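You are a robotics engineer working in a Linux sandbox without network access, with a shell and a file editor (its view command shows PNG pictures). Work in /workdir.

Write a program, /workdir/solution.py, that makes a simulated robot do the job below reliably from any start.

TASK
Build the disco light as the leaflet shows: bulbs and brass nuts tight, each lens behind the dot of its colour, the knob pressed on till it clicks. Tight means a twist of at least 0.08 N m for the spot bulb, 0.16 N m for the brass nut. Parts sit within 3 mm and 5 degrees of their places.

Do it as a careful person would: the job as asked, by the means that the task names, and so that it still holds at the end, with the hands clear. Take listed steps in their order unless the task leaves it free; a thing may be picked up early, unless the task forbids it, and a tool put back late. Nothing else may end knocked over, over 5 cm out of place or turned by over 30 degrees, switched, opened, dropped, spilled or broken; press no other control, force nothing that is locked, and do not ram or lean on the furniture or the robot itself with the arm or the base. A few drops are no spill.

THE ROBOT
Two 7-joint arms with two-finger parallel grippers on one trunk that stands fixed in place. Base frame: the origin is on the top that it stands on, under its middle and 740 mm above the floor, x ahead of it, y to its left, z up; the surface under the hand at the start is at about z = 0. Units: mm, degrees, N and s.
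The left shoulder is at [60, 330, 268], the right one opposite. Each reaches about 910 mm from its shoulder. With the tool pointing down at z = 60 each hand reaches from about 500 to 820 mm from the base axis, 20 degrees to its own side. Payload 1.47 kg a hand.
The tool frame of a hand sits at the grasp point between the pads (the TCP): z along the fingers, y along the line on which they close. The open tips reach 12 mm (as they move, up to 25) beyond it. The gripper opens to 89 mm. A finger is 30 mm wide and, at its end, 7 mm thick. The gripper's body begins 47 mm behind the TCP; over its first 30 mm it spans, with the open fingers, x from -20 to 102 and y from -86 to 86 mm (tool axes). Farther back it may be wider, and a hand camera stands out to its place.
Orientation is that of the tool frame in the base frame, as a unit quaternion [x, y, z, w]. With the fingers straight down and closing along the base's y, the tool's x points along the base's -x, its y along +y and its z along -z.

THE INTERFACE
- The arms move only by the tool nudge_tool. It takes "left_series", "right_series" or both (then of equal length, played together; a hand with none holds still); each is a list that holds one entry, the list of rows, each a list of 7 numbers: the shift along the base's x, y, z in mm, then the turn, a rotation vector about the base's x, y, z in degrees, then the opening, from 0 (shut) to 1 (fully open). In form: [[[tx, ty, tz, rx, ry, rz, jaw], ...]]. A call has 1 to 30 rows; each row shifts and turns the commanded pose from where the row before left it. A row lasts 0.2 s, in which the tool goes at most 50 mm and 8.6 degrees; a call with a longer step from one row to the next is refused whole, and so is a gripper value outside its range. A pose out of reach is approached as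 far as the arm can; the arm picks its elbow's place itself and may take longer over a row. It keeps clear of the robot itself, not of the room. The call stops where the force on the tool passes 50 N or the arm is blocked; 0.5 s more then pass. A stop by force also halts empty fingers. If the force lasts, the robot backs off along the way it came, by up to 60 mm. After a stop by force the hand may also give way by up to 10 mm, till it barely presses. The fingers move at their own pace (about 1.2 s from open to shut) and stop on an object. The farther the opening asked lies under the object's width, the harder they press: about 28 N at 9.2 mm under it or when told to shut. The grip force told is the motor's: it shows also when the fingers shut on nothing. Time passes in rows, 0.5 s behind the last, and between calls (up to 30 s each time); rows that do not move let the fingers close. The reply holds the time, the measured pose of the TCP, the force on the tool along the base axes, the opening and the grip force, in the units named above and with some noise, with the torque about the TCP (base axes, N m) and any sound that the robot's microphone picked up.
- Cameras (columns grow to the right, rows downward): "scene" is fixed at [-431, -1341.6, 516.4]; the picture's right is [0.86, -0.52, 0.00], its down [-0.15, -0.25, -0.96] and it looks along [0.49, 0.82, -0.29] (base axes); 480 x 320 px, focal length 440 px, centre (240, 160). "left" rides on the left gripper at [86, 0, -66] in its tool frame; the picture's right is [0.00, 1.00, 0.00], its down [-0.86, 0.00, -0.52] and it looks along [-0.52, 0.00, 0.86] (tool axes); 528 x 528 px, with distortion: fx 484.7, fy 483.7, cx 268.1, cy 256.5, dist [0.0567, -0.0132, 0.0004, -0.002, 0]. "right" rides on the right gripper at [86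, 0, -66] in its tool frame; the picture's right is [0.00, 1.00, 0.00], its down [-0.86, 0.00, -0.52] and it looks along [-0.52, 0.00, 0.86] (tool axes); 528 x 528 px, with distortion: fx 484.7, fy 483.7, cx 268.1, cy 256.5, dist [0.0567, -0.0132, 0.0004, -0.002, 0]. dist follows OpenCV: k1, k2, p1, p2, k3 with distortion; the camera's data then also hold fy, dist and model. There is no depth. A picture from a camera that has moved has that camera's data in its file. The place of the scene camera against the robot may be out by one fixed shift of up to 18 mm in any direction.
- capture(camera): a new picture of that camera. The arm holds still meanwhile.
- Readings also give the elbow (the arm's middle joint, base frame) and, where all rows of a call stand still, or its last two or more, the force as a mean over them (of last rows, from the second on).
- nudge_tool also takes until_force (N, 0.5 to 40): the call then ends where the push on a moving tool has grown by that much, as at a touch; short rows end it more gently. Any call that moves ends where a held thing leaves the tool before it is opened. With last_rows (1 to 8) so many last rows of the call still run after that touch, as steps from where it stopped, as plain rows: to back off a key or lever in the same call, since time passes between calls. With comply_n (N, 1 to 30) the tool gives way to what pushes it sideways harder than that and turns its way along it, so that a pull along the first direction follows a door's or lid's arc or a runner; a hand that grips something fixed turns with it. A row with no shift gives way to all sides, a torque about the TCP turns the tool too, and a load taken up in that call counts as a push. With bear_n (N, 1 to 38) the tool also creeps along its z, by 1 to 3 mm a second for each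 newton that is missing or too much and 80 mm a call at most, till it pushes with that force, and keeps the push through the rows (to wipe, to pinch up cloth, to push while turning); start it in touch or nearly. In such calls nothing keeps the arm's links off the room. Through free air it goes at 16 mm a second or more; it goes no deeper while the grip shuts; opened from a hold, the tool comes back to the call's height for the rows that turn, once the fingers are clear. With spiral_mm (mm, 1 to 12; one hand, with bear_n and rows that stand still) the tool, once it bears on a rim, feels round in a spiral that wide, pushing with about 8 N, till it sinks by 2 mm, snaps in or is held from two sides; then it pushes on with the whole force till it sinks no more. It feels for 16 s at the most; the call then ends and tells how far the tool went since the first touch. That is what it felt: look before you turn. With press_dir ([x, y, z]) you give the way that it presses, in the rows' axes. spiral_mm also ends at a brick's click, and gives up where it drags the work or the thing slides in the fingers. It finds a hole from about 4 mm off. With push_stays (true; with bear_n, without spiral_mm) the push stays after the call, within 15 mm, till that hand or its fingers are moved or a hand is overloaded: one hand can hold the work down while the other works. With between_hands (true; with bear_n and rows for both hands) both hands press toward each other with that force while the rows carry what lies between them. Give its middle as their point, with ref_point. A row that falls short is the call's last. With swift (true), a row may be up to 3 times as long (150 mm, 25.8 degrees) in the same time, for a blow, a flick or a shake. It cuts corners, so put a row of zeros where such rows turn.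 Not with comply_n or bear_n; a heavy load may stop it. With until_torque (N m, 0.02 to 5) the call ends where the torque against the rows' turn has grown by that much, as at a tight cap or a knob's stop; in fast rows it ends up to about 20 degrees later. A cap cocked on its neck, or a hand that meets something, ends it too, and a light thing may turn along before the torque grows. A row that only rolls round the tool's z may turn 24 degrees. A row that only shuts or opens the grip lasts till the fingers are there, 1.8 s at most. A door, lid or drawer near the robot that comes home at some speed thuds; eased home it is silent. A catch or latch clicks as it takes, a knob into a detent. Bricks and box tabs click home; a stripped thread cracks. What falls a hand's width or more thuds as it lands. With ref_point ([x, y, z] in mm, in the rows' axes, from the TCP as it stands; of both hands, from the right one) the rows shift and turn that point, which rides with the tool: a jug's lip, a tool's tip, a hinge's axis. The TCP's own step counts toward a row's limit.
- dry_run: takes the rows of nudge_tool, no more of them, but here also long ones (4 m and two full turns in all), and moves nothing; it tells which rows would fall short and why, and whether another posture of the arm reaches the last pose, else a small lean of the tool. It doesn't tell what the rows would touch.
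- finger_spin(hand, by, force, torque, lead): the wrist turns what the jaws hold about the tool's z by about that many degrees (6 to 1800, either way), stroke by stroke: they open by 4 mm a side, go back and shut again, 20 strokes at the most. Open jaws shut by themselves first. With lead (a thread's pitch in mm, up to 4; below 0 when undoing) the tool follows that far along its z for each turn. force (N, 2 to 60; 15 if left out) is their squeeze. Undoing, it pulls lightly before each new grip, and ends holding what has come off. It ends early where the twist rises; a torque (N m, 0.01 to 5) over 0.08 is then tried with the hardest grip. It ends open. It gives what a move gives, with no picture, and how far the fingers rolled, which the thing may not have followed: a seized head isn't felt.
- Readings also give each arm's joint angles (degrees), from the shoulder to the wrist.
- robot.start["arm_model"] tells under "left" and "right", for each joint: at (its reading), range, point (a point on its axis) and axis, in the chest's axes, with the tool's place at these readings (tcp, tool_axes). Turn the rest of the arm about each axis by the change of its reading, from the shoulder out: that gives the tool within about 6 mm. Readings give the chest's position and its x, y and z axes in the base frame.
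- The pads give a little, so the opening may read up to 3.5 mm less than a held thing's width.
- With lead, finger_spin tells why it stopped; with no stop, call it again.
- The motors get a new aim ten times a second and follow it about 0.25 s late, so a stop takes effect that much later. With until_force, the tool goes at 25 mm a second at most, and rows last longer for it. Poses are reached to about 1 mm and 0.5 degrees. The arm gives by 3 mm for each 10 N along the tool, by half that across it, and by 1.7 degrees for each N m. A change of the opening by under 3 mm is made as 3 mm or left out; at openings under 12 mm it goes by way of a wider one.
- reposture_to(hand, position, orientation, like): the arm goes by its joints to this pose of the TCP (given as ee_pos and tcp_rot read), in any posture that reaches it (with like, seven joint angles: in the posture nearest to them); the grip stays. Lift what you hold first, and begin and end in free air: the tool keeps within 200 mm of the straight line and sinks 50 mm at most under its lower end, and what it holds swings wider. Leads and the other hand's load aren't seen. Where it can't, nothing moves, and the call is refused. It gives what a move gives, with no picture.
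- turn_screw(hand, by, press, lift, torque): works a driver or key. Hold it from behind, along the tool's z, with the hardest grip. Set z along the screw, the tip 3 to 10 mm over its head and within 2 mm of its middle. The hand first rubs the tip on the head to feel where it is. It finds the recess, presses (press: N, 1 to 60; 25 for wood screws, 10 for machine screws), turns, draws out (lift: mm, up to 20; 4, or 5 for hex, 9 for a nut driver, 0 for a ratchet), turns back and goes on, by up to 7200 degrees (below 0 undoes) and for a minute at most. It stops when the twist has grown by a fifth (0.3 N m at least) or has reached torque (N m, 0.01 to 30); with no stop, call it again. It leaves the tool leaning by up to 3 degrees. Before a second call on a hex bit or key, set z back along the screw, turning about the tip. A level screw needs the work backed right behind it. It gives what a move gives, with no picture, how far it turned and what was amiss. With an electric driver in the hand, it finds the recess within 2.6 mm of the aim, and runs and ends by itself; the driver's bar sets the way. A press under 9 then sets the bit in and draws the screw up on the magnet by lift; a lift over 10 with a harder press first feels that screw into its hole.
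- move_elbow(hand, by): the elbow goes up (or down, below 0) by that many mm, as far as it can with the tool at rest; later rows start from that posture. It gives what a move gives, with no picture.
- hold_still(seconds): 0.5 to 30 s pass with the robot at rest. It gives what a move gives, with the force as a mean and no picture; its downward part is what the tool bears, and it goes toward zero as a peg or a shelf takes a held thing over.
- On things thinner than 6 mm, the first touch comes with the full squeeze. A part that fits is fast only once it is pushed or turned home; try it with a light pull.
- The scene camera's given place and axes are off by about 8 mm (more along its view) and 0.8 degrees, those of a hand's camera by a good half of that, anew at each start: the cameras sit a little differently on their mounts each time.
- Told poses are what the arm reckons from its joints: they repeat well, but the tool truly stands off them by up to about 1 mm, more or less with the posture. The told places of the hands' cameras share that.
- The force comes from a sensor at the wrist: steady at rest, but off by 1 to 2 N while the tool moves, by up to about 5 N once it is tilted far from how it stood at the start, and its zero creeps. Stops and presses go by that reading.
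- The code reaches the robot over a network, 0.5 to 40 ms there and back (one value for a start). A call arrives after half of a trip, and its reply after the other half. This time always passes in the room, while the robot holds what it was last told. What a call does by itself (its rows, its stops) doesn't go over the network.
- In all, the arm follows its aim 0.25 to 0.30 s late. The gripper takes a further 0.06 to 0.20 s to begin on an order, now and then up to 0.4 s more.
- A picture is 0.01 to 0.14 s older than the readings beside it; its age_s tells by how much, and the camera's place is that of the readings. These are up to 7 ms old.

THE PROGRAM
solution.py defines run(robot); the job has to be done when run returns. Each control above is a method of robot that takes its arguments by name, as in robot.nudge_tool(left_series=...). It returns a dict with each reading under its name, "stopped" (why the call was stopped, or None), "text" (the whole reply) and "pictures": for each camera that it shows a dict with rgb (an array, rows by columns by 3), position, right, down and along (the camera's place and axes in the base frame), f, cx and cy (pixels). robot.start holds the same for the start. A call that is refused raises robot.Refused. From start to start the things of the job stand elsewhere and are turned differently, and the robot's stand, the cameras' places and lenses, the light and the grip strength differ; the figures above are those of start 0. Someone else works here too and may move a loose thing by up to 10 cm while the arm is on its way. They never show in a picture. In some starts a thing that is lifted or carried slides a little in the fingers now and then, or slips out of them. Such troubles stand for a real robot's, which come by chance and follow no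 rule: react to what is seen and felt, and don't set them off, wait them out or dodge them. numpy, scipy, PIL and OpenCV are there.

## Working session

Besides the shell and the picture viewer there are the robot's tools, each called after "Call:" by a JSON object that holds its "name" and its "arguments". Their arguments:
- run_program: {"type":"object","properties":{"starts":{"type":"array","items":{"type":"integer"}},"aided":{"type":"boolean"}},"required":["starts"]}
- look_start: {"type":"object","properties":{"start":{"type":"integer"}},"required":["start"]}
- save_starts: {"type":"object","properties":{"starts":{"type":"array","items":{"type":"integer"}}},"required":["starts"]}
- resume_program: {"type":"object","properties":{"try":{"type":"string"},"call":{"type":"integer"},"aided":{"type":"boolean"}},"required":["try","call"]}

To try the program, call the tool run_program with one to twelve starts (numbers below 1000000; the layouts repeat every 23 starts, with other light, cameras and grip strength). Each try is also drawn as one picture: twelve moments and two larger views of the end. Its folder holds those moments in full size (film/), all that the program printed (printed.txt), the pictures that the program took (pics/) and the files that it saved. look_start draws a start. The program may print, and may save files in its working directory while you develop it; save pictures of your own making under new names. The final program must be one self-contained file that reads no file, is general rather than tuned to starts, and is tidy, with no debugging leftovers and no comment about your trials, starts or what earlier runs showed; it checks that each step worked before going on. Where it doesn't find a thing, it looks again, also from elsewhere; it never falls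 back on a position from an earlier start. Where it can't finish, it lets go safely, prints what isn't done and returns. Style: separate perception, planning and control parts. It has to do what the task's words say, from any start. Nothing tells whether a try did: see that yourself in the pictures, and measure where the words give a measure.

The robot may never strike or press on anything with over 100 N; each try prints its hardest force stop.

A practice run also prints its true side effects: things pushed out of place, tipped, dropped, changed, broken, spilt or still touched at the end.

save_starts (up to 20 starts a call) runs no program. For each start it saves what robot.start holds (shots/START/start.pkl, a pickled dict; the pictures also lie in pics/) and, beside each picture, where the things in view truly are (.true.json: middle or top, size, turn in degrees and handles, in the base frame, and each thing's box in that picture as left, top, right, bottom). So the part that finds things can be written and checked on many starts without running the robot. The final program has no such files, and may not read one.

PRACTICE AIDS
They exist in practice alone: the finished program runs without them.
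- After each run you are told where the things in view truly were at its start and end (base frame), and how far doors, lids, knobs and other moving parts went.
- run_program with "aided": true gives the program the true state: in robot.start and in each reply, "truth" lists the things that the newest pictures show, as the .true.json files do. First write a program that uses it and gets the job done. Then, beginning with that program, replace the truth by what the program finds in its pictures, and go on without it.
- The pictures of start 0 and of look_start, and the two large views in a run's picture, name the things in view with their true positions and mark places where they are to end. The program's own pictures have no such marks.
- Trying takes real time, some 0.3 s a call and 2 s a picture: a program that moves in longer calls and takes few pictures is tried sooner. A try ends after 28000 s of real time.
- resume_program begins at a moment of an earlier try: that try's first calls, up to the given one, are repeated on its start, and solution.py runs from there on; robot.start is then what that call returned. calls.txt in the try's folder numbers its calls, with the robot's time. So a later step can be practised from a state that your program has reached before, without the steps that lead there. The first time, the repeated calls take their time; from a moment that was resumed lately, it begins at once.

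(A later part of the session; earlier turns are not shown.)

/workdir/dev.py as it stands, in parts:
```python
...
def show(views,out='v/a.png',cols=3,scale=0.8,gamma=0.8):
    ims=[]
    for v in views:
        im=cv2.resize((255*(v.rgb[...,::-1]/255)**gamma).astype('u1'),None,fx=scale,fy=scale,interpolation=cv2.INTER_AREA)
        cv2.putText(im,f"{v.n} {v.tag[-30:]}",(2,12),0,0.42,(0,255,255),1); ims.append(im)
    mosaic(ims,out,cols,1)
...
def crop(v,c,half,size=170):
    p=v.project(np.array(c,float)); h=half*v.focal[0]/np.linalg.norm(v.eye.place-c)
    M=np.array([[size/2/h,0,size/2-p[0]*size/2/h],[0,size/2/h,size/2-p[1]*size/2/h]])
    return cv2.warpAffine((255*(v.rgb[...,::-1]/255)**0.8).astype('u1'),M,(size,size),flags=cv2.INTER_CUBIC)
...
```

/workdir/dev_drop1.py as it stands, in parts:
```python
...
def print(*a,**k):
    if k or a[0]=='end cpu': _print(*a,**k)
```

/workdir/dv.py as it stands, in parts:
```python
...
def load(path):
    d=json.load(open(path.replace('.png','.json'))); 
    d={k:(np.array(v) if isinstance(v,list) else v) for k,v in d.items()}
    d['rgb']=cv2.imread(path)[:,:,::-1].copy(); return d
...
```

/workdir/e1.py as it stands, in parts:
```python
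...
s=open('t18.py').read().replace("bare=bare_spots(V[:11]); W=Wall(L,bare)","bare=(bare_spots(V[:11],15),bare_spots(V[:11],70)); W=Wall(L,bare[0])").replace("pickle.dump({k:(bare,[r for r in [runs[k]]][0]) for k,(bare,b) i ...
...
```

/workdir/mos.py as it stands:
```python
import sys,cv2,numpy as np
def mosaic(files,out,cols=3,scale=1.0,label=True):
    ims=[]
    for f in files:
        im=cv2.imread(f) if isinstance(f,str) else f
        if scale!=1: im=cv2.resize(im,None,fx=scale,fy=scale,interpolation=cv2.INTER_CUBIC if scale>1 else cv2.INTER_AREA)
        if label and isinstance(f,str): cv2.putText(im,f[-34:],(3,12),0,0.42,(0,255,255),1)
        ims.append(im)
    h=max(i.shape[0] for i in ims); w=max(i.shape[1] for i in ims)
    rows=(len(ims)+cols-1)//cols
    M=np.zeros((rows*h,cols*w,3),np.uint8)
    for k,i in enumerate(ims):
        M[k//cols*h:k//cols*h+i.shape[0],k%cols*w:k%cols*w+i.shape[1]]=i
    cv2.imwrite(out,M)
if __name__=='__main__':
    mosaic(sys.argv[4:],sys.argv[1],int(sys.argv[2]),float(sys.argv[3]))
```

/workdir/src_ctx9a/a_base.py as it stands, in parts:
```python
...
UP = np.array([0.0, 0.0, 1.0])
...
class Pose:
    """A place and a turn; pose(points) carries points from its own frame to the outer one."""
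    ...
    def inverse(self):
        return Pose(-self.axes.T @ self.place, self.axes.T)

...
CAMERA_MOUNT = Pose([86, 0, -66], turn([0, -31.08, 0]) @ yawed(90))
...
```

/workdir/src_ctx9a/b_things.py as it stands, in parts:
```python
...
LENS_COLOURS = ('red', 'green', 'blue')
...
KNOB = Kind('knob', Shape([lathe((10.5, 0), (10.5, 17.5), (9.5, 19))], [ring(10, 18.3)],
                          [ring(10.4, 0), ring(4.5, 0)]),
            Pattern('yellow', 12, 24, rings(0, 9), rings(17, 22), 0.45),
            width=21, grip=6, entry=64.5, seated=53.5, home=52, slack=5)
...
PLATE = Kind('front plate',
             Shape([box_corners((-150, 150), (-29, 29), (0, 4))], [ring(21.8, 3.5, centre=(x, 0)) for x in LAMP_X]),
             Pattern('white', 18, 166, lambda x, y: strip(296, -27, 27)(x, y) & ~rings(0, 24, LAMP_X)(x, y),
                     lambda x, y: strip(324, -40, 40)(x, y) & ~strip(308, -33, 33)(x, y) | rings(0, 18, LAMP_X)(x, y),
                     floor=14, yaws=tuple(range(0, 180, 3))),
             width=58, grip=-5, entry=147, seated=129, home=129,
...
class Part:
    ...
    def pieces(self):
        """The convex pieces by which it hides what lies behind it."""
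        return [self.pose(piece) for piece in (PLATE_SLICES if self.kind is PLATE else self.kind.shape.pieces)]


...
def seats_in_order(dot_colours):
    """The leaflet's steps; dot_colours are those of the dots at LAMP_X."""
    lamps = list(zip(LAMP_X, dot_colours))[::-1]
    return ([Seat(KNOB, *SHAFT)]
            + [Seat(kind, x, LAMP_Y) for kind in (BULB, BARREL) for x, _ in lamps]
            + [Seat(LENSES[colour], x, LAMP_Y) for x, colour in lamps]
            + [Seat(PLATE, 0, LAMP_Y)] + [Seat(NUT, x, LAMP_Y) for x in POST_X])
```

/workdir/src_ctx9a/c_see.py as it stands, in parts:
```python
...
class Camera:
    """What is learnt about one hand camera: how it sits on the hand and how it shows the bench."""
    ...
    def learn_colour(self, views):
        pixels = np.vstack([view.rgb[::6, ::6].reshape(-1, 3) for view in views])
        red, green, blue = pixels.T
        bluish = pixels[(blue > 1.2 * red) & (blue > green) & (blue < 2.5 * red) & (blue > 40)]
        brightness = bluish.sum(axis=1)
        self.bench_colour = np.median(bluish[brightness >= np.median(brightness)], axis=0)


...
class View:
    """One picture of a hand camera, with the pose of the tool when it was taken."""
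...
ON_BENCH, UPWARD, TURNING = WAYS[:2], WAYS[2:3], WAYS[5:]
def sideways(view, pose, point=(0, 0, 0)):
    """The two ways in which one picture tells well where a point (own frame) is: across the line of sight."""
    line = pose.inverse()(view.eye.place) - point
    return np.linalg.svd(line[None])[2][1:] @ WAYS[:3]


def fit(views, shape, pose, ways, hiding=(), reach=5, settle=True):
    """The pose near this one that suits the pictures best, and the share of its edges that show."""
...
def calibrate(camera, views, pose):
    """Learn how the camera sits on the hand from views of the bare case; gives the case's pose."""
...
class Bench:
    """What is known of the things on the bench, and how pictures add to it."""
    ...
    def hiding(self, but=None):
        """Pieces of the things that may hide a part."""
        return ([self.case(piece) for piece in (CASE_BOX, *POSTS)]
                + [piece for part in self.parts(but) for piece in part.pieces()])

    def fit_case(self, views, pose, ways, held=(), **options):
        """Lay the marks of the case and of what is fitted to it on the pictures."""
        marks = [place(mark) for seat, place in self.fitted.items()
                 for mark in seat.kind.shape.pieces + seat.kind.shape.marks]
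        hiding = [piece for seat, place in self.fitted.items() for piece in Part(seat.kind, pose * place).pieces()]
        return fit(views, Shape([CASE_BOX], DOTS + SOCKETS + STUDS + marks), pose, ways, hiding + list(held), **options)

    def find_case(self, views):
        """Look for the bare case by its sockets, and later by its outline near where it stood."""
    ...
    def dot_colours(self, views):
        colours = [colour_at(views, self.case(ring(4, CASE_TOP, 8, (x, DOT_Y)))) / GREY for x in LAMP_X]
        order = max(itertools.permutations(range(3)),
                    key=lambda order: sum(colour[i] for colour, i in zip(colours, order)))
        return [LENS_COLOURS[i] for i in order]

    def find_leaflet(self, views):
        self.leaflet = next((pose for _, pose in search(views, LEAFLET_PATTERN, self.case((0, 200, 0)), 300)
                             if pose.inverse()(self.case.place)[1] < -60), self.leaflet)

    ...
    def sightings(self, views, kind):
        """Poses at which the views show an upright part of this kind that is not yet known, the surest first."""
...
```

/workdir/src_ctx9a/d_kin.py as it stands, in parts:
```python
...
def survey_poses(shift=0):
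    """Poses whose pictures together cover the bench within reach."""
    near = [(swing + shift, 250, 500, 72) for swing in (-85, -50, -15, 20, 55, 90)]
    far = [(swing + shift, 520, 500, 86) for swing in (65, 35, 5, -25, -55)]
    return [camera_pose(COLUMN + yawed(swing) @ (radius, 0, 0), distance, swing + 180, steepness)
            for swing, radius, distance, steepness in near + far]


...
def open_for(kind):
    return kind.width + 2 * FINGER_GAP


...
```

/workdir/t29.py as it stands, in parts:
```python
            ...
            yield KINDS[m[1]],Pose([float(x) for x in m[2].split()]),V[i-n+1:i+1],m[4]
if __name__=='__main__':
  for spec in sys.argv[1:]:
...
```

Call:
{"name": "run_program", "arguments": {"starts": [131,132,133,134,135,136,137,138,139,140,141,142]}}

```text
start 131: the program ran to its end; ended at 1448 s after 563 calls; force stops 0; side effects: none; picture: runs/038_start131/film.png
truly, at the start (base frame, mm): disco light case middle [238.0, -246.0, 73.0], turned -103.0 degrees; lamp barrel middle [386.0, -414.0, 38.0], turned 26.0 degrees; red lens middle [306.0, -648.0, 14.0], turned -32.0 degrees; lamp barrel middle [470.0, -536.0, 38.0], turned 21.0 degrees; green lens middle [288.0, -473.0, 14.0], turned 15.0 degrees; lamp barrel middle [397.0, -653.0, 38.0], turned 0.0 degrees; blue lens middle [207.0, -544.0, 14.0], turned 14.0 degrees; front plate middle [311.0, 137.0, 16.0], turned -80.0 degrees; spot bulb middle [195.0, 119.0, 38.0], turned -9.0 degrees; spot bulb middle [186.0, 60.0, 38.0], turned -9.0 degrees; spot bulb middle [177.0, 0.0, 38.0], turned -9.0 degrees; brass nut middle [149.0, -448.0, 8.0], turned -25.0 degrees; brass nut middle [121.0, -509.0, 8.0], turned 13.0 degrees; speed knob middle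 [209.0, -478.0, 10.0], turned -4.0 degrees; leaflet middle [543.0, -271.0, 133.0], turned -89.0 degrees; plate rest middle [311.0, 137.0, 7.0], turned -80.0 degrees
truly, at the end (base frame, mm): disco light case middle [238.0, -246.0, 73.0], turned -102.0 degrees; lamp barrel middle [258.0, -250.0, 88.0], turned 72.0 degrees; red lens middle [274.0, -176.0, 132.0], turned 46.0 degrees; lamp barrel middle [274.0, -176.0, 88.0], turned 74.0 degrees; green lens middle [259.0, -250.0, 132.0], turned 86.0 degrees; lamp barrel middle [242.0, -324.0, 88.0], turned 70.0 degrees; blue lens middle [242.0, -323.0, 132.0], turned 72.0 degrees; front plate middle [258.0, -249.0, 131.0], turned -103.0 degrees; brass nut middle [229.0, -382.0, 141.0], turned -97.0 degrees; speed knob middle [189.0, -273.0, 62.0], turned 57.0 degrees

start 132: the program ran to its end; ended at 1210 s after 516 calls; force stops 0; side effects: none; picture: runs/038_start132/film.png
truly, at the start (base frame, mm): disco light case middle [285.0, -250.0, 73.0], turned -80.0 degrees; lamp barrel middle [394.0, -476.0, 38.0], turned -3.0 degrees; red lens middle [195.0, -595.0, 14.0], turned 19.0 degrees; lamp barrel middle [404.0, -555.0, 38.0], turned 24.0 degrees; green lens middle [275.0, -474.0, 14.0], turned 6.0 degrees; lamp barrel middle [362.0, -675.0, 38.0], turned -7.0 degrees; blue lens middle [320.0, -559.0, 14.0], turned 13.0 degrees; front plate middle [334.0, 99.0, 16.0], turned -96.0 degrees; spot bulb middle [157.0, 96.0, 38.0], turned 9.0 degrees; spot bulb middle [166.0, 37.0, 38.0], turned 9.0 degrees; spot bulb middle [175.0, -22.0, 38.0], turned 9.0 degrees; brass nut middle [84.0, -540.0, 8.0], turned -17.0 degrees; speed knob middle [156.0, -326.0, 10.0], turned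 12.0 degrees; leaflet middle [580.0, -131.0, 133.0], turned -107.0 degrees; plate rest middle [334.0, 99.0, 7.0], turned -96.0 degrees; bulb block middle [166.0, 37.0, 13.0], turned -81.0 degrees
truly, at the end (base frame, mm): disco light case middle [285.0, -250.0, 73.0], turned -80.0 degrees; lamp barrel middle [293.0, -173.0, 88.0], turned 76.0 degrees; red lens middle [293.0, -173.0, 132.0], turned 107.0 degrees; lamp barrel middle [305.0, -247.0, 88.0], turned 113.0 degrees; green lens middle [305.0, -247.0, 132.0], turned 50.0 degrees; lamp barrel middle [319.0, -320.0, 88.0], turned 22.0 degrees; blue lens middle [319.0, -320.0, 132.0], turned 49.0 degrees; front plate middle [306.0, -247.0, 131.0], turned -80.0 degrees; brass nut middle [281.0, -114.0, 141.0], turned -24.0 degrees; speed knob middle [251.0, -294.0, 62.0], turned 22.0 degrees

start 133: the program ran to its end; ended at 1341 s after 553 calls; force stops 0; side effects: none; picture: runs/038_start133/film.png
truly, at the start (base frame, mm): disco light case middle [299.0, -255.0, 73.0], turned -87.0 degrees; lamp barrel middle [368.0, -474.0, 38.0], turned 16.0 degrees; red lens middle [334.0, -656.0, 14.0], turned 6.0 degrees; lamp barrel middle [394.0, -554.0, 38.0], turned -7.0 degrees; green lens middle [289.0, -462.0, 14.0], turned 7.0 degrees; lamp barrel middle [487.0, -525.0, 38.0], turned -37.0 degrees; blue lens middle [282.0, -584.0, 14.0], turned -2.0 degrees; brass nut middle [193.0, -581.0, 8.0], turned -27.0 degrees; leaflet middle [610.0, -120.0, 133.0], turned -90.0 degrees
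truly, at the end (base frame, mm): disco light case middle [297.0, -256.0, 73.0], turned -87.0 degrees; lamp barrel middle [314.0, -180.0, 88.0], turned 83.0 degrees; red lens middle [314.0, -180.0, 132.0], turned 89.0 degrees; lamp barrel middle [318.0, -255.0, 88.0], turned 75.0 degrees; green lens middle [318.0, -255.0, 132.0], turned 92.0 degrees; lamp barrel middle [321.0, -330.0, 88.0], turned -39.0 degrees; blue lens middle [322.0, -330.0, 132.0], turned 50.0 degrees; front plate middle [317.0, -254.0, 131.0], turned -87.0 degrees; brass nut middle [324.0, -390.0, 141.0], turned -79.0 degrees; speed knob middle [257.0, -295.0, 62.0], turned 65.0 degrees

start 134: the program ran to its end; ended at 1271 s after 521 calls; force stops 0; side effects: none; picture: runs/038_start134/film.png
truly, at the start (base frame, mm): disco light case middle [283.0, -239.0, 73.0], turned -89.0 degrees; lamp barrel middle [462.0, -432.0, 38.0], turned -19.0 degrees; red lens middle [362.0, -671.0, 14.0], turned 2.0 degrees; lamp barrel middle [363.0, -490.0, 38.0], turned 0.0 degrees; green lens middle [281.0, -441.0, 14.0], turned 7.0 degrees; lamp barrel middle [465.0, -592.0, 38.0], turned -14.0 degrees; blue lens middle [231.0, -581.0, 14.0], turned 15.0 degrees; front plate middle [446.0, 27.0, 16.0], turned -101.0 degrees; spot bulb middle [157.0, 94.0, 38.0], turned 33.0 degrees; spot bulb middle [189.0, 43.0, 38.0], turned 33.0 degrees; brass nut middle [103.0, -443.0, 8.0], turned -6.0 degrees; brass nut middle [162.0, -614.0, 8.0], turned 30.0 degrees; speed knob middle [190.0, -383.0, 10.0], turned -1.0 degrees; plate rest middle [446.0, 27.0, 7.0], turned -101.0 degrees; bulb block middle [189.0, 43.0, 13.0], turned -57.0 degrees; leaflet middle [626.0, -282.0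, 133.0], turned -90.0 degrees
truly, at the end (base frame, mm): disco light case middle [283.0, -239.0, 73.0], turned -89.0 degrees; lamp barrel middle [304.0, -239.0, 88.0], turned 41.0 degrees; red lens middle [303.0, -163.0, 132.0], turned 96.0 degrees; lamp barrel middle [303.0, -163.0, 88.0], turned 73.0 degrees; green lens middle [304.0, -239.0, 132.0], turned 95.0 degrees; lamp barrel middle [305.0, -314.0, 88.0], turned 49.0 degrees; blue lens middle [304.0, -313.0, 132.0], turned 72.0 degrees; front plate middle [303.0, -239.0, 131.0], turned -90.0 degrees; brass nut middle [305.0, -374.0, 141.0], turned 10.0 degrees; brass nut middle [302.0, -104.0, 141.0], turned 50.0 degrees; speed knob middle [242.0, -277.0, 62.0], turned 38.0 degrees

start 135: the program ran to its end; ended at 1388 s after 570 calls; force stops 0; side effects: none; picture: runs/038_start135/film.png
truly, at the start (base frame, mm): disco light case middle [297.0, -248.0, 73.0], turned -89.0 degrees; lamp barrel middle [409.0, -466.0, 38.0], turned -8.0 degrees; red lens middle [345.0, -639.0, 14.0], turned -22.0 degrees; lamp barrel middle [345.0, -555.0, 38.0], turned -1.0 degrees; green lens middle [329.0, -471.0, 14.0], turned -15.0 degrees; lamp barrel middle [477.0, -573.0, 38.0], turned -37.0 degrees; blue lens middle [255.0, -570.0, 14.0], turned -32.0 degrees; front plate middle [328.0, 80.0, 16.0], turned -89.0 degrees; spot bulb middle [200.0, 114.0, 38.0], turned 9.0 degrees; brass nut middle [200.0, -499.0, 8.0], turned 2.0 degrees; brass nut middle [164.0, -575.0, 8.0], turned -27.0 degrees; speed knob middle [149.0, -382.0, 10.0], turned 34.0 degrees; leaflet middle [600.0, -159.0, 133.0], turned -95.0 degrees; bulb block middle [209.0, 55.0, 13.0], turned -81.0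 degrees
truly, at the end (base frame, mm): disco light case middle [297.0, -248.0, 73.0], turned -89.0 degrees; lamp barrel middle [315.0, -173.0, 88.0], turned 58.0 degrees; red lens middle [315.0, -173.0, 132.0], turned 56.0 degrees; lamp barrel middle [317.0, -248.0, 88.0], turned 83.0 degrees; green lens middle [317.0, -249.0, 132.0], turned 28.0 degrees; lamp barrel middle [319.0, -323.0, 88.0], turned 24.0 degrees; blue lens middle [318.0, -323.0, 132.0], turned 20.0 degrees; front plate middle [317.0, -249.0, 131.0], turned -89.0 degrees; brass nut middle [319.0, -383.0, 141.0], turned 21.0 degrees; brass nut middle [314.0, -113.0, 141.0], turned -55.0 degrees; speed knob middle [255.0, -287.0, 62.0], turned 81.0 degrees

start 136: the program ran to its end; ended at 1313 s after 550 calls; force stops 0; side effects: none; picture: runs/038_start136/film.png
truly, at the start (base frame, mm): disco light case middle [323.0, -243.0, 73.0], turned -89.0 degrees; lamp barrel middle [414.0, -477.0, 38.0], turned -7.0 degrees; red lens middle [319.0, -641.0, 14.0], turned -15.0 degrees; lamp barrel middle [382.0, -558.0, 38.0], turned 0.0 degrees; green lens middle [207.0, -385.0, 14.0], turned -2.0 degrees; lamp barrel middle [477.0, -610.0, 38.0], turned 4.0 degrees; blue lens middle [296.0, -551.0, 14.0], turned -40.0 degrees; front plate middle [354.0, 132.0, 16.0], turned -80.0 degrees; spot bulb middle [196.0, 44.0, 38.0], turned -33.0 degrees; spot bulb middle [163.0, -6.0, 38.0], turned -33.0 degrees; spot bulb middle [131.0, -56.0, 38.0], turned -33.0 degrees; brass nut middle [90.0, -434.0, 8.0], turned -9.0 degrees; brass nut middle [151.0, -539.0, 8.0], turned -16.0 degrees; speed knob middle [157.0, -307.0, 10.0], turned 28.0 degrees; leaflet middle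 [582.0, -151.0, 133.0], turned -77.0 degrees; plate rest middle [354.0, 132.0, 7.0], turned -80.0 degrees
truly, at the end (base frame, mm): disco light case middle [323.0, -243.0, 73.0], turned -89.0 degrees; lamp barrel middle [345.0, -318.0, 88.0], turned 47.0 degrees; red lens middle [342.0, -167.0, 132.0], turned 81.0 degrees; lamp barrel middle [343.0, -243.0, 88.0], turned 81.0 degrees; green lens middle [343.0, -242.0, 132.0], turned 19.0 degrees; lamp barrel middle [342.0, -167.0, 88.0], turned 84.0 degrees; blue lens middle [344.0, -318.0, 132.0], turned 4.0 degrees; front plate middle [343.0, -243.0, 131.0], turned -89.0 degrees; brass nut middle [345.0, -378.0, 141.0], turned 15.0 degrees; brass nut middle [341.0, -108.0, 141.0], turned -93.0 degrees; speed knob middle [281.0, -281.0, 62.0], turned 1.0 degrees

start 137: the program ran to its end; ended at 1346 s after 525 calls; force stops 0; side effects: none; picture: runs/038_start137/film.png
truly, at the start (base frame, mm): disco light case middle [203.0, -202.0, 73.0], turned -87.0 degrees; lamp barrel middle [320.0, -425.0, 38.0], turned -7.0 degrees; red lens middle [191.0, -586.0, 14.0], turned -22.0 degrees; lamp barrel middle [307.0, -510.0, 38.0], turned 4.0 degrees; lamp barrel middle [392.0, -588.0, 38.0], turned 26.0 degrees; blue lens middle [209.0, -468.0, 14.0], turned 6.0 degrees; front plate middle [316.0, 169.0, 16.0], turned -104.0 degrees; spot bulb middle [165.0, 142.0, 38.0], turned 6.0 degrees; spot bulb middle [172.0, 82.0, 38.0], turned 6.0 degrees; spot bulb middle [179.0, 22.0, 38.0], turned 6.0 degrees; brass nut middle [149.0, -492.0, 8.0], turned 13.0 degrees; brass nut middle [59.0, -498.0, 8.0], turned 27.0 degrees; speed knob middle [135.0, -398.0, 10.0], turned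 -10.0 degrees; leaflet middle [538.0, -265.0, 133.0], turned -82.0 degrees; plate rest middle [316.0, 169.0, 7.0], turned -104.0 degrees; bulb block middle [172.0, 82.0, 13.0], turned -84.0 degrees
truly, at the end (base frame, mm): disco light case middle [203.0, -203.0, 73.0], turned -87.0 degrees; lamp barrel middle [220.0, -127.0, 88.0], turned 61.0 degrees; red lens middle [219.0, -126.0, 132.0], turned 89.0 degrees; lamp barrel middle [223.0, -202.0, 88.0], turned 87.0 degrees; green lens middle [223.0, -201.0, 132.0], turned 59.0 degrees; lamp barrel middle [227.0, -277.0, 88.0], turned 112.0 degrees; blue lens middle [226.0, -277.0, 132.0], turned 67.0 degrees; front plate middle [222.0, -201.0, 131.0], turned -87.0 degrees; brass nut middle [229.0, -337.0, 141.0], turned -5.0 degrees; brass nut middle [216.0, -67.0, 141.0], turned 78.0 degrees; speed knob middle [163.0, -242.0, 62.0], turned 68.0 degrees

start 138: the program ran to its end; ended at 1273 s after 519 calls; force stops 0; side effects: none; picture: runs/038_start138/film.png
truly, at the start (base frame, mm): disco light case middle [256.0, -249.0, 73.0], turned -87.0 degrees; lamp barrel middle [375.0, -472.0, 38.0], turned -12.0 degrees; red lens middle [169.0, -585.0, 14.0], turned -22.0 degrees; lamp barrel middle [471.0, -552.0, 38.0], turned 29.0 degrees; green lens middle [275.0, -475.0, 14.0], turned 1.0 degrees; lamp barrel middle [371.0, -630.0, 38.0], turned 21.0 degrees; blue lens middle [283.0, -555.0, 14.0], turned -1.0 degrees; front plate middle [234.0, 118.0, 16.0], turned -78.0 degrees; spot bulb middle [112.0, 4.0, 38.0], turned 5.0 degrees; spot bulb middle [118.0, -56.0, 38.0], turned 5.0 degrees; spot bulb middle [123.0, -115.0, 38.0], turned 5.0 degrees; brass nut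 middle [168.0, -454.0, 8.0], turned -29.0 degrees; brass nut middle [159.0, -513.0, 8.0], turned -34.0 degrees; speed knob middle [139.0, -398.0, 10.0], turned 12.0 degrees; leaflet middle [527.0, -147.0, 133.0], turned -85.0 degrees; plate rest middle [234.0, 118.0, 7.0], turned -78.0 degrees
truly, at the end (base frame, mm): disco light case middle [256.0, -249.0, 73.0], turned -87.0 degrees; lamp barrel middle [277.0, -247.0, 88.0], turned 60.0 degrees; red lens middle [273.0, -172.0, 132.0], turned 93.0 degrees; lamp barrel middle [272.0, -172.0, 88.0], turned 105.0 degrees; green lens middle [277.0, -247.0, 132.0], turned 53.0 degrees; lamp barrel middle [281.0, -322.0, 88.0], turned 38.0 degrees; blue lens middle [281.0, -322.0, 132.0], turned 48.0 degrees; front plate middle [276.0, -247.0, 131.0], turned -87.0 degrees; brass nut middle [284.0, -383.0, 141.0], turned -35.0 degrees; speed knob middle [217.0, -289.0, 62.0], turned 72.0 degrees

start 139: the program ran to its end; ended at 1337 s after 562 calls; force stops 0; side effects: none; picture: runs/038_start139/film.png
truly, at the start (base frame, mm): disco light case middle [322.0, -253.0, 73.0], turned -82.0 degrees; lamp barrel middle [358.0, -474.0, 38.0], turned -1.0 degrees; red lens middle [287.0, -665.0, 14.0], turned 18.0 degrees; lamp barrel middle [357.0, -548.0, 38.0], turned 0.0 degrees; green lens middle [275.0, -465.0, 14.0], turned 0.0 degrees; lamp barrel middle [409.0, -624.0, 38.0], turned -16.0 degrees; blue lens middle [216.0, -560.0, 14.0], turned 6.0 degrees; front plate middle [406.0, 106.0, 16.0], turned -117.0 degrees; spot bulb middle [118.0, 84.0, 38.0], turned 12.0 degrees; spot bulb middle [130.0, 25.0, 38.0], turned 12.0 degrees; brass nut middle [94.0, -418.0,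 8.0], turned 10.0 degrees; brass nut middle [144.0, -559.0, 8.0], turned 0.0 degrees; speed knob middle [214.0, -487.0, 10.0], turned 4.0 degrees; plate rest middle [406.0, 106.0, 7.0], turned -117.0 degrees; bulb block middle [130.0, 25.0, 13.0], turned -78.0 degrees; leaflet middle [543.0, -295.0, 133.0], turned -87.0 degrees
truly, at the end (base frame, mm): disco light case middle [322.0, -253.0, 73.0], turned -82.0 degrees; lamp barrel middle [333.0, -177.0, 88.0], turned 77.0 degrees; red lens middle [332.0, -177.0, 132.0], turned 97.0 degrees; lamp barrel middle [343.0, -251.0, 88.0], turned 109.0 degrees; green lens middle [343.0, -251.0, 132.0], turned 55.0 degrees; lamp barrel middle [353.0, -325.0, 88.0], turned 2.0 degrees; blue lens middle [352.0, -325.0, 132.0], turned 70.0 degrees; front plate middle [342.0, -251.0, 131.0], turned -83.0 degrees; brass nut middle [360.0, -385.0, 141.0], turned 26.0 degrees; brass nut middle [324.0, -117.0, 141.0], turned 29.0 degrees; speed knob middle [286.0, -296.0, 62.0], turned 42.0 degrees

start 140: the program ran to its end; ended at 1278 s after 527 calls; force stops 0; side effects: none; picture: runs/038_start140/film.png
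truly, at the start (base frame, mm): disco light case middle [324.0, -247.0, 73.0], turned -88.0 degrees; lamp barrel middle [454.0, -453.0, 38.0], turned -20.0 degrees; red lens middle [272.0, -653.0, 14.0], turned 20.0 degrees; lamp barrel middle [462.0, -558.0, 38.0], turned 15.0 degrees; green lens middle [309.0, -449.0, 14.0], turned 7.0 degrees; lamp barrel middle [387.0, -640.0, 38.0], turned 7.0 degrees; blue lens middle [336.0, -530.0, 14.0], turned 14.0 degrees; front plate middle [286.0, 125.0, 16.0], turned -82.0 degrees; spot bulb middle [132.0, 38.0, 38.0], turned -8.0 degrees; spot bulb middle [124.0, -21.0, 38.0], turned -8.0 degrees; spot bulb middle [115.0, -80.0, 38.0], turned -8.0 degrees; brass nut middle [126.0, -412.0, 8.0], turned 7.0 degrees; brass nut middle [177.0, -615.0, 8.0], turned -30.0 degrees; speed knob middle [244.0, -457.0, 10.0], turned 11.0 degrees; leaflet middle [581.0, -133.0, 133.0], turned -80.0 degrees; plate rest middle [286.0, 125.0, 7.0], turned -82.0 degrees
truly, at the end (base frame, mm): disco light case middle [323.0, -247.0, 73.0], turned -87.0 degrees; lamp barrel middle [344.0, -246.0, 88.0], turned 45.0 degrees; red lens middle [340.0, -171.0, 132.0], turned 94.0 degrees; lamp barrel middle [347.0, -321.0, 88.0], turned 17.0 degrees; green lens middle [344.0, -246.0, 132.0], turned 81.0 degrees; lamp barrel middle [341.0, -171.0, 88.0], turned 98.0 degrees; blue lens middle [347.0, -321.0, 132.0], turned 52.0 degrees; front plate middle [343.0, -245.0, 131.0], turned -87.0 degrees; brass nut middle [349.0, -381.0, 141.0], turned 20.0 degrees; brass nut middle [337.0, -111.0, 141.0], turned -12.0 degrees; speed knob middle [283.0, -286.0, 62.0], turned 61.0 degrees

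start 141: the program ran to its end; ended at 1342 s after 559 calls; force stops 0; side effects: none; picture: runs/038_start141/film.png
truly, at the start (base frame, mm): disco light case middle [335.0, -248.0, 73.0], turned -81.0 degrees; lamp barrel middle [373.0, -465.0, 38.0], turned 17.0 degrees; red lens middle [300.0, -618.0, 14.0], turned -3.0 degrees; lamp barrel middle [426.0, -569.0, 38.0], turned 1.0 degrees; green lens middle [184.0, -345.0, 14.0], turned 15.0 degrees; lamp barrel middle [377.0, -645.0, 38.0], turned -20.0 degrees; blue lens middle [280.0, -510.0, 14.0], turned 3.0 degrees; front plate middle [374.0, 116.0, 16.0], turned -82.0 degrees; spot bulb middle [157.0, 53.0, 38.0], turned 17.0 degrees; spot bulb middle [175.0, -5.0, 38.0], turned 17.0 degrees; spot bulb middle [192.0, -62.0, 38.0], turned 17.0 degrees; brass nut middle [112.0, -447.0, 8.0], turned -31.0 degrees; brass nut middle [126.0, -512.0, 8.0], turned 22.0 degrees; speed knob middle [241.0, -450.0, 10.0], turned 20.0 degrees; leaflet middle [569.0, -179.0, 133.0], turned -94.0 degrees; plate rest middle [374.0, 116.0, 7.0], turned -82.0 degrees
truly, at the end (base frame, mm): disco light case middle [335.0, -248.0, 73.0], turned -81.0 degrees; lamp barrel middle [343.0, -171.0, 88.0], turned 94.0 degrees; red lens middle [343.0, -171.0, 132.0], turned 71.0 degrees; lamp barrel middle [367.0, -319.0, 88.0], turned 13.0 degrees; green lens middle [356.0, -245.0, 132.0], turned -61.0 degrees; lamp barrel middle [355.0, -245.0, 88.0], turned 78.0 degrees; blue lens middle [367.0, -320.0, 132.0], turned 51.0 degrees; front plate middle [355.0, -245.0, 131.0], turned -81.0 degrees; brass nut middle [376.0, -378.0, 141.0], turned -10.0 degrees; speed knob middle [299.0,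 -292.0, 62.0], turned 62.0 degrees

start 142: the program ran to its end; ended at 1528 s after 654 calls; force stops 0; side effects: none; picture: runs/038_start142/film.png
truly, at the start (base frame, mm): disco light case middle [256.0, -251.0, 73.0], turned -80.0 degrees; lamp barrel middle [359.0, -476.0, 38.0], turned 5.0 degrees; red lens middle [149.0, -600.0, 14.0], turned 8.0 degrees; lamp barrel middle [361.0, -552.0, 38.0], turned 8.0 degrees; green lens middle [274.0, -465.0, 14.0], turned 2.0 degrees; lamp barrel middle [403.0, -635.0, 38.0], turned 3.0 degrees; blue lens middle [278.0, -597.0, 14.0], turned 17.0 degrees; front plate middle [448.0, 100.0, 16.0], turned -112.0 degrees; spot bulb middle [186.0, 119.0, 38.0], turned -4.0 degrees; spot bulb middle [182.0, 59.0, 38.0], turned -4.0 degrees; brass nut middle [155.0, -514.0, 8.0], turned -29.0 degrees; brass nut middle [79.0, -538.0, 8.0], turned 18.0 degrees; speed knob middle [214.0, -465.0, 10.0], turned 15.0 degrees; plate rest middle [448.0, 100.0, 7.0], turned -112.0 degrees; bulb block middle [182.0, 59.0, 13.0], turned -94.0 degrees; leaflet middle [567.0, -344.0, 133.0], turned -91.0 degrees
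truly, at the end (base frame, mm): disco light case middle [255.0, -251.0, 73.0], turned -80.0 degrees; lamp barrel middle [263.0, -173.0, 88.0], turned 86.0 degrees; red lens middle [263.0, -174.0, 132.0], turned 134.0 degrees; lamp barrel middle [276.0, -248.0, 88.0], turned 114.0 degrees; green lens middle [275.0, -248.0, 132.0], turned 44.0 degrees; lamp barrel middle [289.0, -322.0, 88.0], turned 25.0 degrees; blue lens middle [288.0, -322.0, 132.0], turned 63.0 degrees; front plate middle [274.0, -248.0, 131.0], turned -80.0 degrees; brass nut middle [298.0, -381.0, 141.0], turned 124.0 degrees; speed knob middle [220.0, -295.0, 62.0], turned 67.0 degrees
```

```bash
cd /workdir; for d in runs/038_*; do echo "$d: [$(cat $d/printed.txt)]"; done; ls runs/038_start131 runs/038_start131/film; tail -15 runs/038_start131/calls.txt | cut -c1-260
```

```text
runs/038_start131: []
runs/038_start132: []
runs/038_start133: []
runs/038_start134: []
runs/038_start135: []
runs/038_start136: []
runs/038_start137: []
runs/038_start138: []
runs/038_start139: []
runs/038_start140: []
runs/038_start141: []
runs/038_start142: []
runs/038_start131:
calls.txt
film
film.png
pics
printed.txt
solution.py

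runs/038_start131/film:
00_0s.png
01_24s.png
02_88s.png
03_113s.png
04_148s.png
05_237s.png
06_413s.png
07_573s.png
08_724s.png
09_896s.png
10_1236s.png
11_1448s.png
549 1368.5 s nudge_tool
550 1369.6 s nudge_tool
551 1370.3 s nudge_tool
552 1371.9 s reposture_to
553 1372.0 s dry_run
554 1376.1 s nudge_tool
555 1376.9 s nudge_tool
556 1378.8 s nudge_tool
557 1440.7 s finger_spin
558 1442.0 s nudge_tool
559 1442.9 s nudge_tool
560 1444.1 s nudge_tool
561 1444.1 s capture
562 1446.0 s reposture_to
563 1447.7 s reposture_to
```

View /workdir/runs/038_start142/film.png

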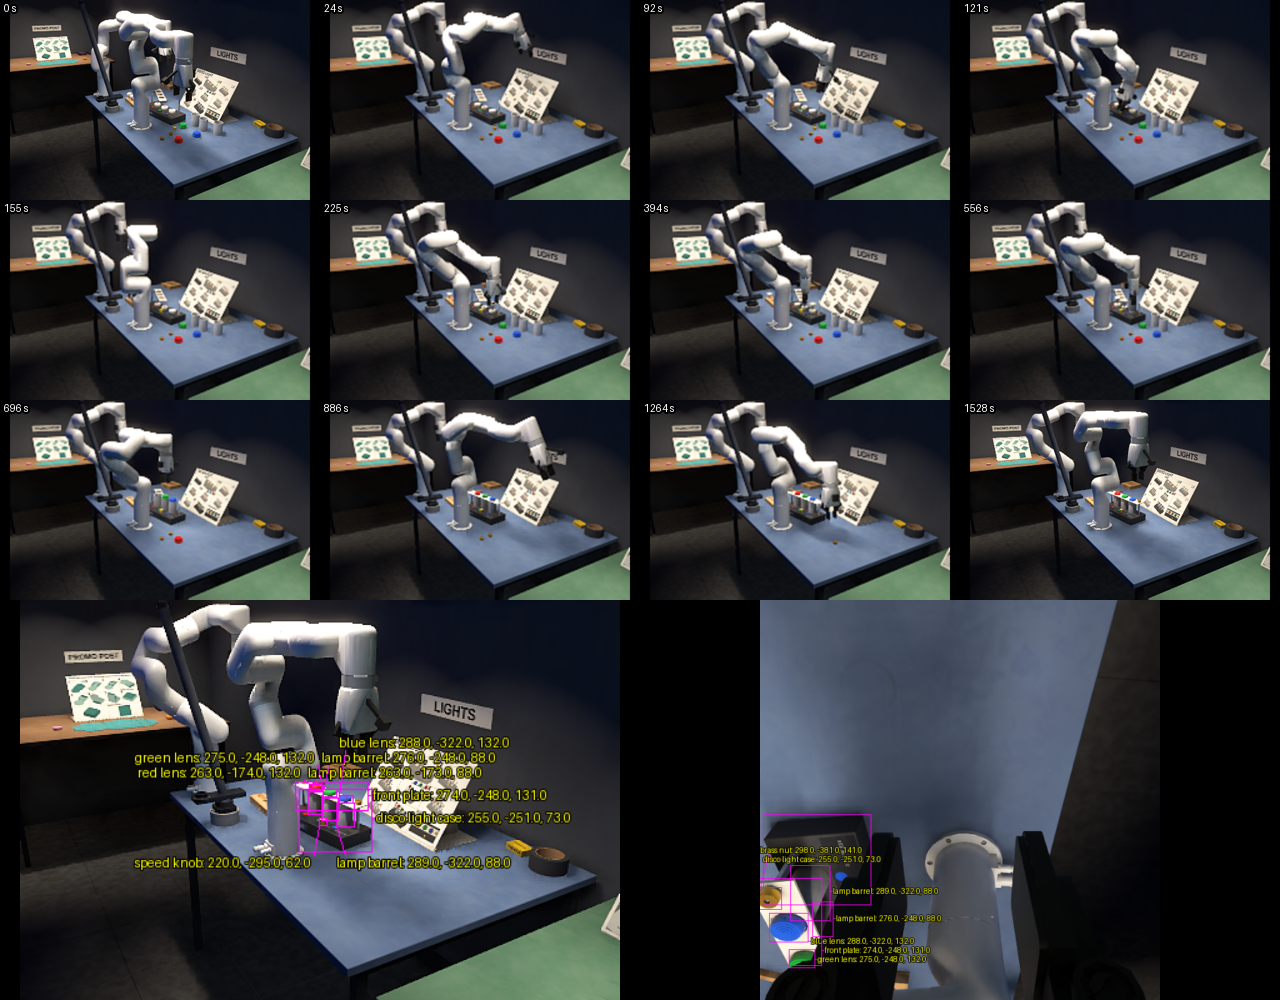

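```bash
cd /workdir; ls runs/038_start131/pics | tail -6; grep -c capture runs/038_start131/calls.txt; ls runs/038_start131/pics/*_right.png | wc -l; cat $(ls runs/038_start131/pics/*_right.json | tail -1); head -5 runs/038_start131/calls.txt
```

```text
556_right.json
556_right.png
559_right.json
559_right.png
606_right.json
606_right.png
115
116
{"position": [223.4, -296.4, 343.6], "right": [0.9983, 0.0587, 0.0034], "down": [0.0486, -0.8558, 0.515], "along": [0.0332, -0.5139, -0.8572], "f": 484.7, "cx": 268.1, "cy": 256.5, "fy": 483.7, "dist": [0.0567, -0.0132, 0.0004, -0.002, 0], "model": "radial", "age_s": 0.05}1 1.0 s nudge_tool
2 2.1 s nudge_tool
3 5.5 s reposture_to
4 8.2 s reposture_to
5 8.2 s capture
```

```bash
cd /workdir; cat > check.py <<'EOF'
exec(open('dev.py').read())
# heights of bulbs and nuts in the check pictures of an unlogged run; the case is fitted in the same picture
def views_of(r):
    calls=[l.split() for l in open(f'runs/{r}/calls.txt') if l[0].isdigit()]
    caps=[i for i,c in enumerate(calls) if c[3]=='capture']
    files=sorted(glob.glob(f'runs/{r}/pics/*_right.png'),key=lambda f:int(os.path.basename(f).split('_')[0]))[-len(caps):]
    cam=Camera(); V=[]
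    for i,f in zip(caps,files):
        pic=json.load(open(f[:-3]+'json')); pic['rgb']=cv2.imread(f)[...,::-1]
        v=View(pic,np.zeros(3),89,cam); v.tool=Pose(np.array(pic['position'])-v.tool.axes@CAMERA_MOUNT.place,v.tool.axes)
        v.n=i+1; v.tag=''; v.after_spin=any(c[3]=='finger_spin' for c in calls[max(i-5,0):i]); V.append(v)
    return V,cam,calls
if __name__=='__main__':
  rows=[]
  for r in sys.argv[1:]:
    V,cam,calls=views_of(r); b=Bench(); cam.learn_colour(V[:11]); b.find_case(V[:11]); b.case=calibrate(cam,V[:18],b.case)
    colours=b.dot_colours(V[:18]); seats=seats_in_order(colours); out=[]; ims=[]
    for v,seat in zip([v for v in V if v.after_spin],[s for s in seats if s.kind.torque]):
        k=seat.kind; v.opening=open_for(k)
        b.fitted={s:s.pose(s.kind.home) for s in seats[:seats.index(seat)]}
        spot=seat.pose(k.home).place
        hide=Part(k,b.case*seat.pose(k.home)).pieces()
        case,sup=b.fit_case([v],b.case,[sideways(v,b.case,spot)],hide,reach=12)
        b.case=case
        pose,s2=max((fit([v],k.standing,case*seat.pose(h),[UPWARD],b.hiding(),reach=0) for h in (k.home,(k.home+k.seated)/2,k.seated)),key=lambda e:e[1])
        out.append(f'{k.name} {case.inverse()(pose.place)[2]-k.home:+.1f} ({s2:.2f})')
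        ims.append(crop(v,pose(k.middle),45,110))
    ims.append(cv2.resize((255*(V[-1].rgb[...,::-1]/255)**0.8).astype('u1'),(110,110),interpolation=cv2.INTER_AREA))
    rows.append(np.hstack(ims))
    print(r,colours,sum(v.after_spin for v in V),'|',', '.join(out),flush=True)
  pickle.dump(rows,open(f'/tmp/rows_{sys.argv[1]}.pkl','wb'))
EOF
export OMP_NUM_THREADS=1; python3 check.py 038_start13{1,2,3,4,5,6} > /tmp/a.txt 2>&1 & python3 check.py 038_start13{7,8,9} 038_start14{0,1,2} > /tmp/b.txt 2>&1; wait; cat /tmp/a.txt /tmp/b.txt
python3 -c "
import pickle,numpy as np,cv2
a,b=(np.vstack(pickle.load(open(f'/tmp/rows_038_start{n}.pkl','rb'))) for n in (131,137)); cv2.imwrite('v/a.png',np.hstack([a,np.full((len(a),10,3),255,'u1'),b]))"
```

```text
038_start131 ['red', 'green', 'blue'] 5 | bulb +0.5 (0.95), bulb -0.2 (0.97), bulb +0.6 (0.97), nut -0.2 (0.83), nut -0.5 (0.88)
038_start132 ['red', 'green', 'blue'] 5 | bulb -0.5 (0.98), bulb -0.3 (0.97), bulb -0.4 (0.97), nut -1.1 (0.70), nut -0.2 (0.93)
038_start133 ['red', 'green', 'blue'] 5 | bulb +0.7 (0.98), bulb +0.5 (0.97), bulb -0.2 (0.95), nut -0.5 (0.93), nut +1.1 (0.87)
038_start134 ['red', 'green', 'blue'] 5 | bulb -0.5 (0.96), bulb -0.5 (0.98), bulb -0.2 (0.91), nut -0.1 (0.91), nut -0.3 (0.92)
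038_start135 ['red', 'green', 'blue'] 5 | bulb +0.3 (0.96), bulb +0.4 (0.96), bulb +0.5 (0.96), nut +1.3 (0.84), nut -0.7 (0.89)
038_start136 ['red', 'green', 'blue'] 5 | bulb +0.1 (0.97), bulb -0.2 (0.97), bulb +0.1 (0.97), nut +1.2 (0.91), nut -0.6 (0.91)
038_start137 ['red', 'green', 'blue'] 5 | bulb +0.7 (0.96), bulb -0.1 (0.96), bulb -0.7 (0.91), nut +1.1 (0.72), nut -1.1 (0.94)
038_start138 ['red', 'green', 'blue'] 5 | bulb -0.1 (0.93), bulb -0.0 (0.96), bulb +0.1 (0.97), nut +0.9 (0.92), nut +0.4 (0.93)
038_start139 ['red', 'green', 'blue'] 5 | bulb -0.1 (0.97), bulb +0.2 (0.98), bulb -0.1 (0.98), nut -1.0 (0.68), nut -0.0 (0.90)
038_start140 ['red', 'green', 'blue'] 5 | bulb +0.0 (0.97), bulb +0.4 (0.96), bulb +0.1 (0.96), nut -0.3 (0.69), nut +1.4 (0.82)
038_start141 ['red', 'green', 'blue'] 5 | bulb +0.6 (0.97), bulb -0.0 (0.97), bulb -0.6 (0.93), nut -0.8 (0.78), nut -0.6 (0.89)
038_start142 ['red', 'green', 'blue'] 5 | bulb +0.0 (0.96), bulb -0.0 (0.93), bulb -0.2 (0.95), nut -0.5 (0.89), nut +0.5 (0.93)
```

View /workdir/v/a.png

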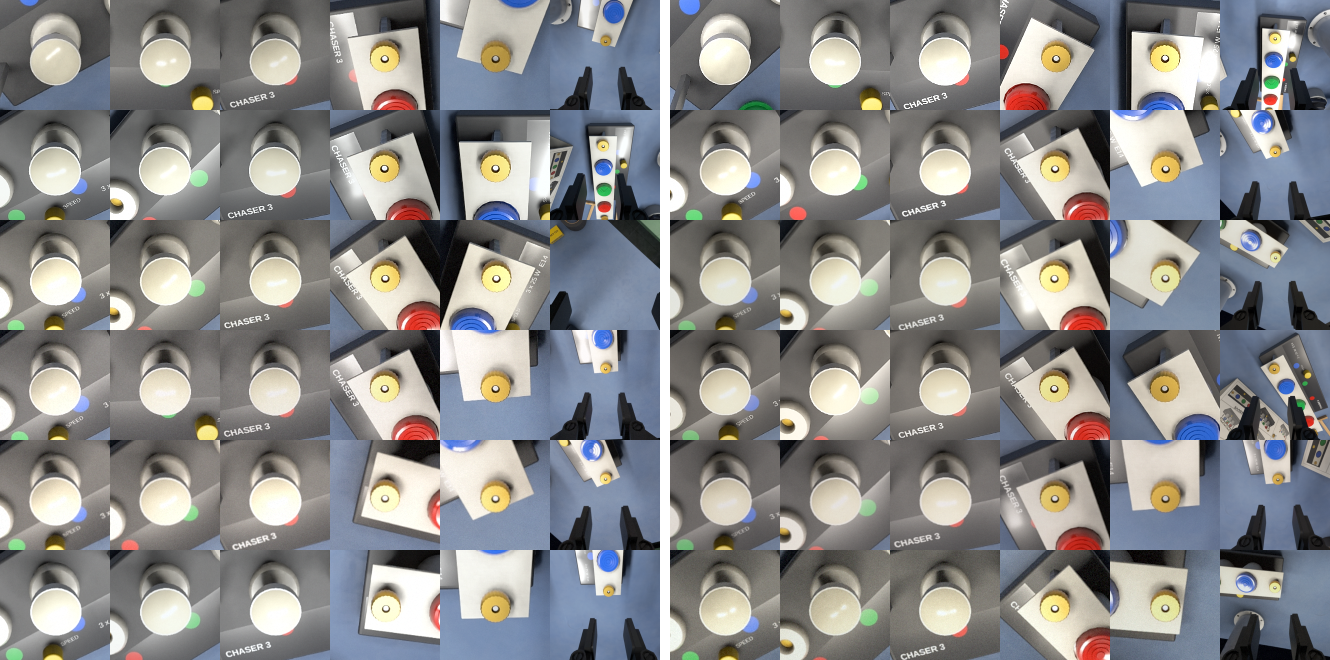

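```bash
cd /workdir; cat > t35.py <<'EOF'
exec(open('check.py').read().split("if __name__")[0])
ims=[]
for r in sys.argv[1:]:
    V,cam,calls=views_of(r)
    # a survey's first view stands about 430 mm high at swing -85
    starts=[i for i,v in enumerate(V) if min(np.linalg.norm(v.tool.place-survey_poses(s)[0].place) for s in (0,7,-7,4,-4))<5]
    for i in starts[1:]:
        a,b=V[i-1].n,V[i].n
        print(r,'survey at call',b,'t',calls[b-1][1],'last picture at',a,V[i-1].tool.place,[c[3][:5]+f'@{c[1]}' for c in calls[a:b-1]])
        im=cv2.resize((255*(V[i-1].rgb[...,::-1]/255)**0.8).astype('u1'),(260,260),interpolation=cv2.INTER_AREA)
        cv2.putText(im,f'{r[-3:]} call {a}',(2,14),0,0.5,(0,255,255),1); ims.append(im)
mosaic(ims,'v/a.png',5,1)
EOF
python3 t35.py $(cd runs; ls -d 038_*)
```

```text
038_start131 survey at call 275 t 636.9 last picture at 270 [ 469.67 -534.63  105.32] ['nudge@632.5', 'repos@634.2', 'repos@635.5', 'nudge@636.9']
038_start133 survey at call 517 t 1272.3 last picture at 514 [ 323.17 -389.74  279.15] ['repos@1270.5', 'nudge@1272.3']
038_start135 survey at call 471 t 1051.6 last picture at 467 [ 204.18 -504.06   61.03] ['nudge@1046.7', 'repos@1049.0', 'nudge@1051.6']
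038_start136 survey at call 59 t 115.2 last picture at 51 [ 176.7  -302.47   65.84] ['nudge@104.7', 'nudge@106.6', 'nudge@107.3', 'nudge@108.5', 'repos@110.5', 'repos@112.8', 'nudge@115.2']
038_start139 survey at call 250 t 576.3 last picture at 245 [ 358.54 -550.09   71.  ] ['nudge@571.7', 'nudge@572.9', 'repos@574.7', 'nudge@576.3']
038_start141 survey at call 322 t 693.3 last picture at 317 [ 197.22 -355.6    71.53] ['nudge@689.1', 'repos@690.7', 'repos@692.0', 'nudge@693.3']
038_start142 survey at call 405 t 782.8 last picture at 399 [ 271.27 -247.4   256.08] ['repos@776.5', 'repos@778.1', 'repos@780.2', 'nudge@781.6', 'nudge@782.8']
038_start142 survey at call 447 t 850.7 last picture at 441 [ 153.59 -512.42   32.44] ['nudge@843.8', 'nudge@844.4', 'nudge@845.5', 'repos@847.9', 'nudge@850.7']
```

View /workdir/v/a.png

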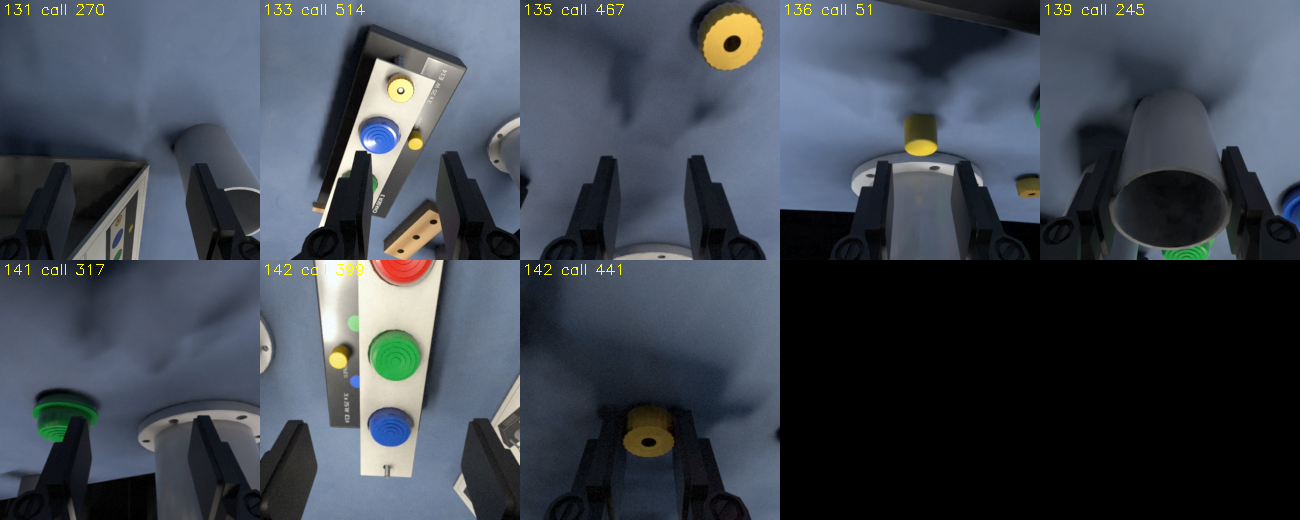

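```bash
cd /workdir; cat > t36.py <<'EOF'
exec(open('check.py').read().split("if __name__")[0])
def prep(r):
    V,cam,calls=views_of(r); b=Bench(); cam.learn_colour(V[:11]); b.find_case(V[:11]); b.case=calibrate(cam,V[:18],b.case); return V,b
V,b=prep('038_start142'); seats=seats_in_order(LENS_COLOURS); i=[s.kind for s in seats].index(PLATE); seat=seats[i]
b.fitted={s:s.pose(s.kind.home) for s in seats[:i+1]}; v=[v for v in V if v.n==399][0]; v.opening=open_for(PLATE)
pose=b.case*b.fitted[seat]; print(b.case.place,b.case.yaw)
for extra in ([],[TURNING]):
    f,s=fit([v],PLATE.standing,pose,[sideways(v,pose,4*UP)]+extra,b.hiding(but=seat),reach=8); print(s,f.place-pose.place,f.yaw-pose.yaw)
V,b=prep('038_start136'); b.find_leaflet(V[:11])
print([p.place for p in b.sightings(V[:18],KNOB)]); g=[v for v in V if v.n>=59]; print([p.place for p in b.sightings(g[:11],KNOB)])
show([v for v in V if 47<v.n<52]+g[11:15],cols=3,scale=0.6)
EOF
python3 t36.py; sed -n 45,60p runs/038_start136/calls.txt | tr '\n' ';'
```

```text
[ 255.07 -250.91    0.  ] -80.10378945659897
1.0 [-1.64 -0.22 -0.08] 0.0
1.0 [-1.62 -0.19 -0.09] -0.06588154377860178
[array([ 157.93, -306.92,    0.  ])]
[array([ 157.91, -307.09,    0.  ])]
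45 65.8 s capture;46 91.7 s nudge_tool;47 99.9 s reposture_to;48 99.9 s dry_run;49 99.9 s capture;50 103.9 s nudge_tool;51 103.9 s capture;52 104.7 s nudge_tool;53 106.6 s nudge_tool;54 107.3 s nudge_tool;55 108.5 s nudge_tool;56 110.5 s reposture_to;57 112.8 s reposture_to;58 115.2 s nudge_tool;59 115.2 s capture;60 117.5 s reposture_to;
```

```bash
cd /workdir; cat > solution.py <<'EOF'
def run(robot):
    print(robot.start['stopped']); print(robot.start['text'][:700])
EOF
```

```text
(no output)
```

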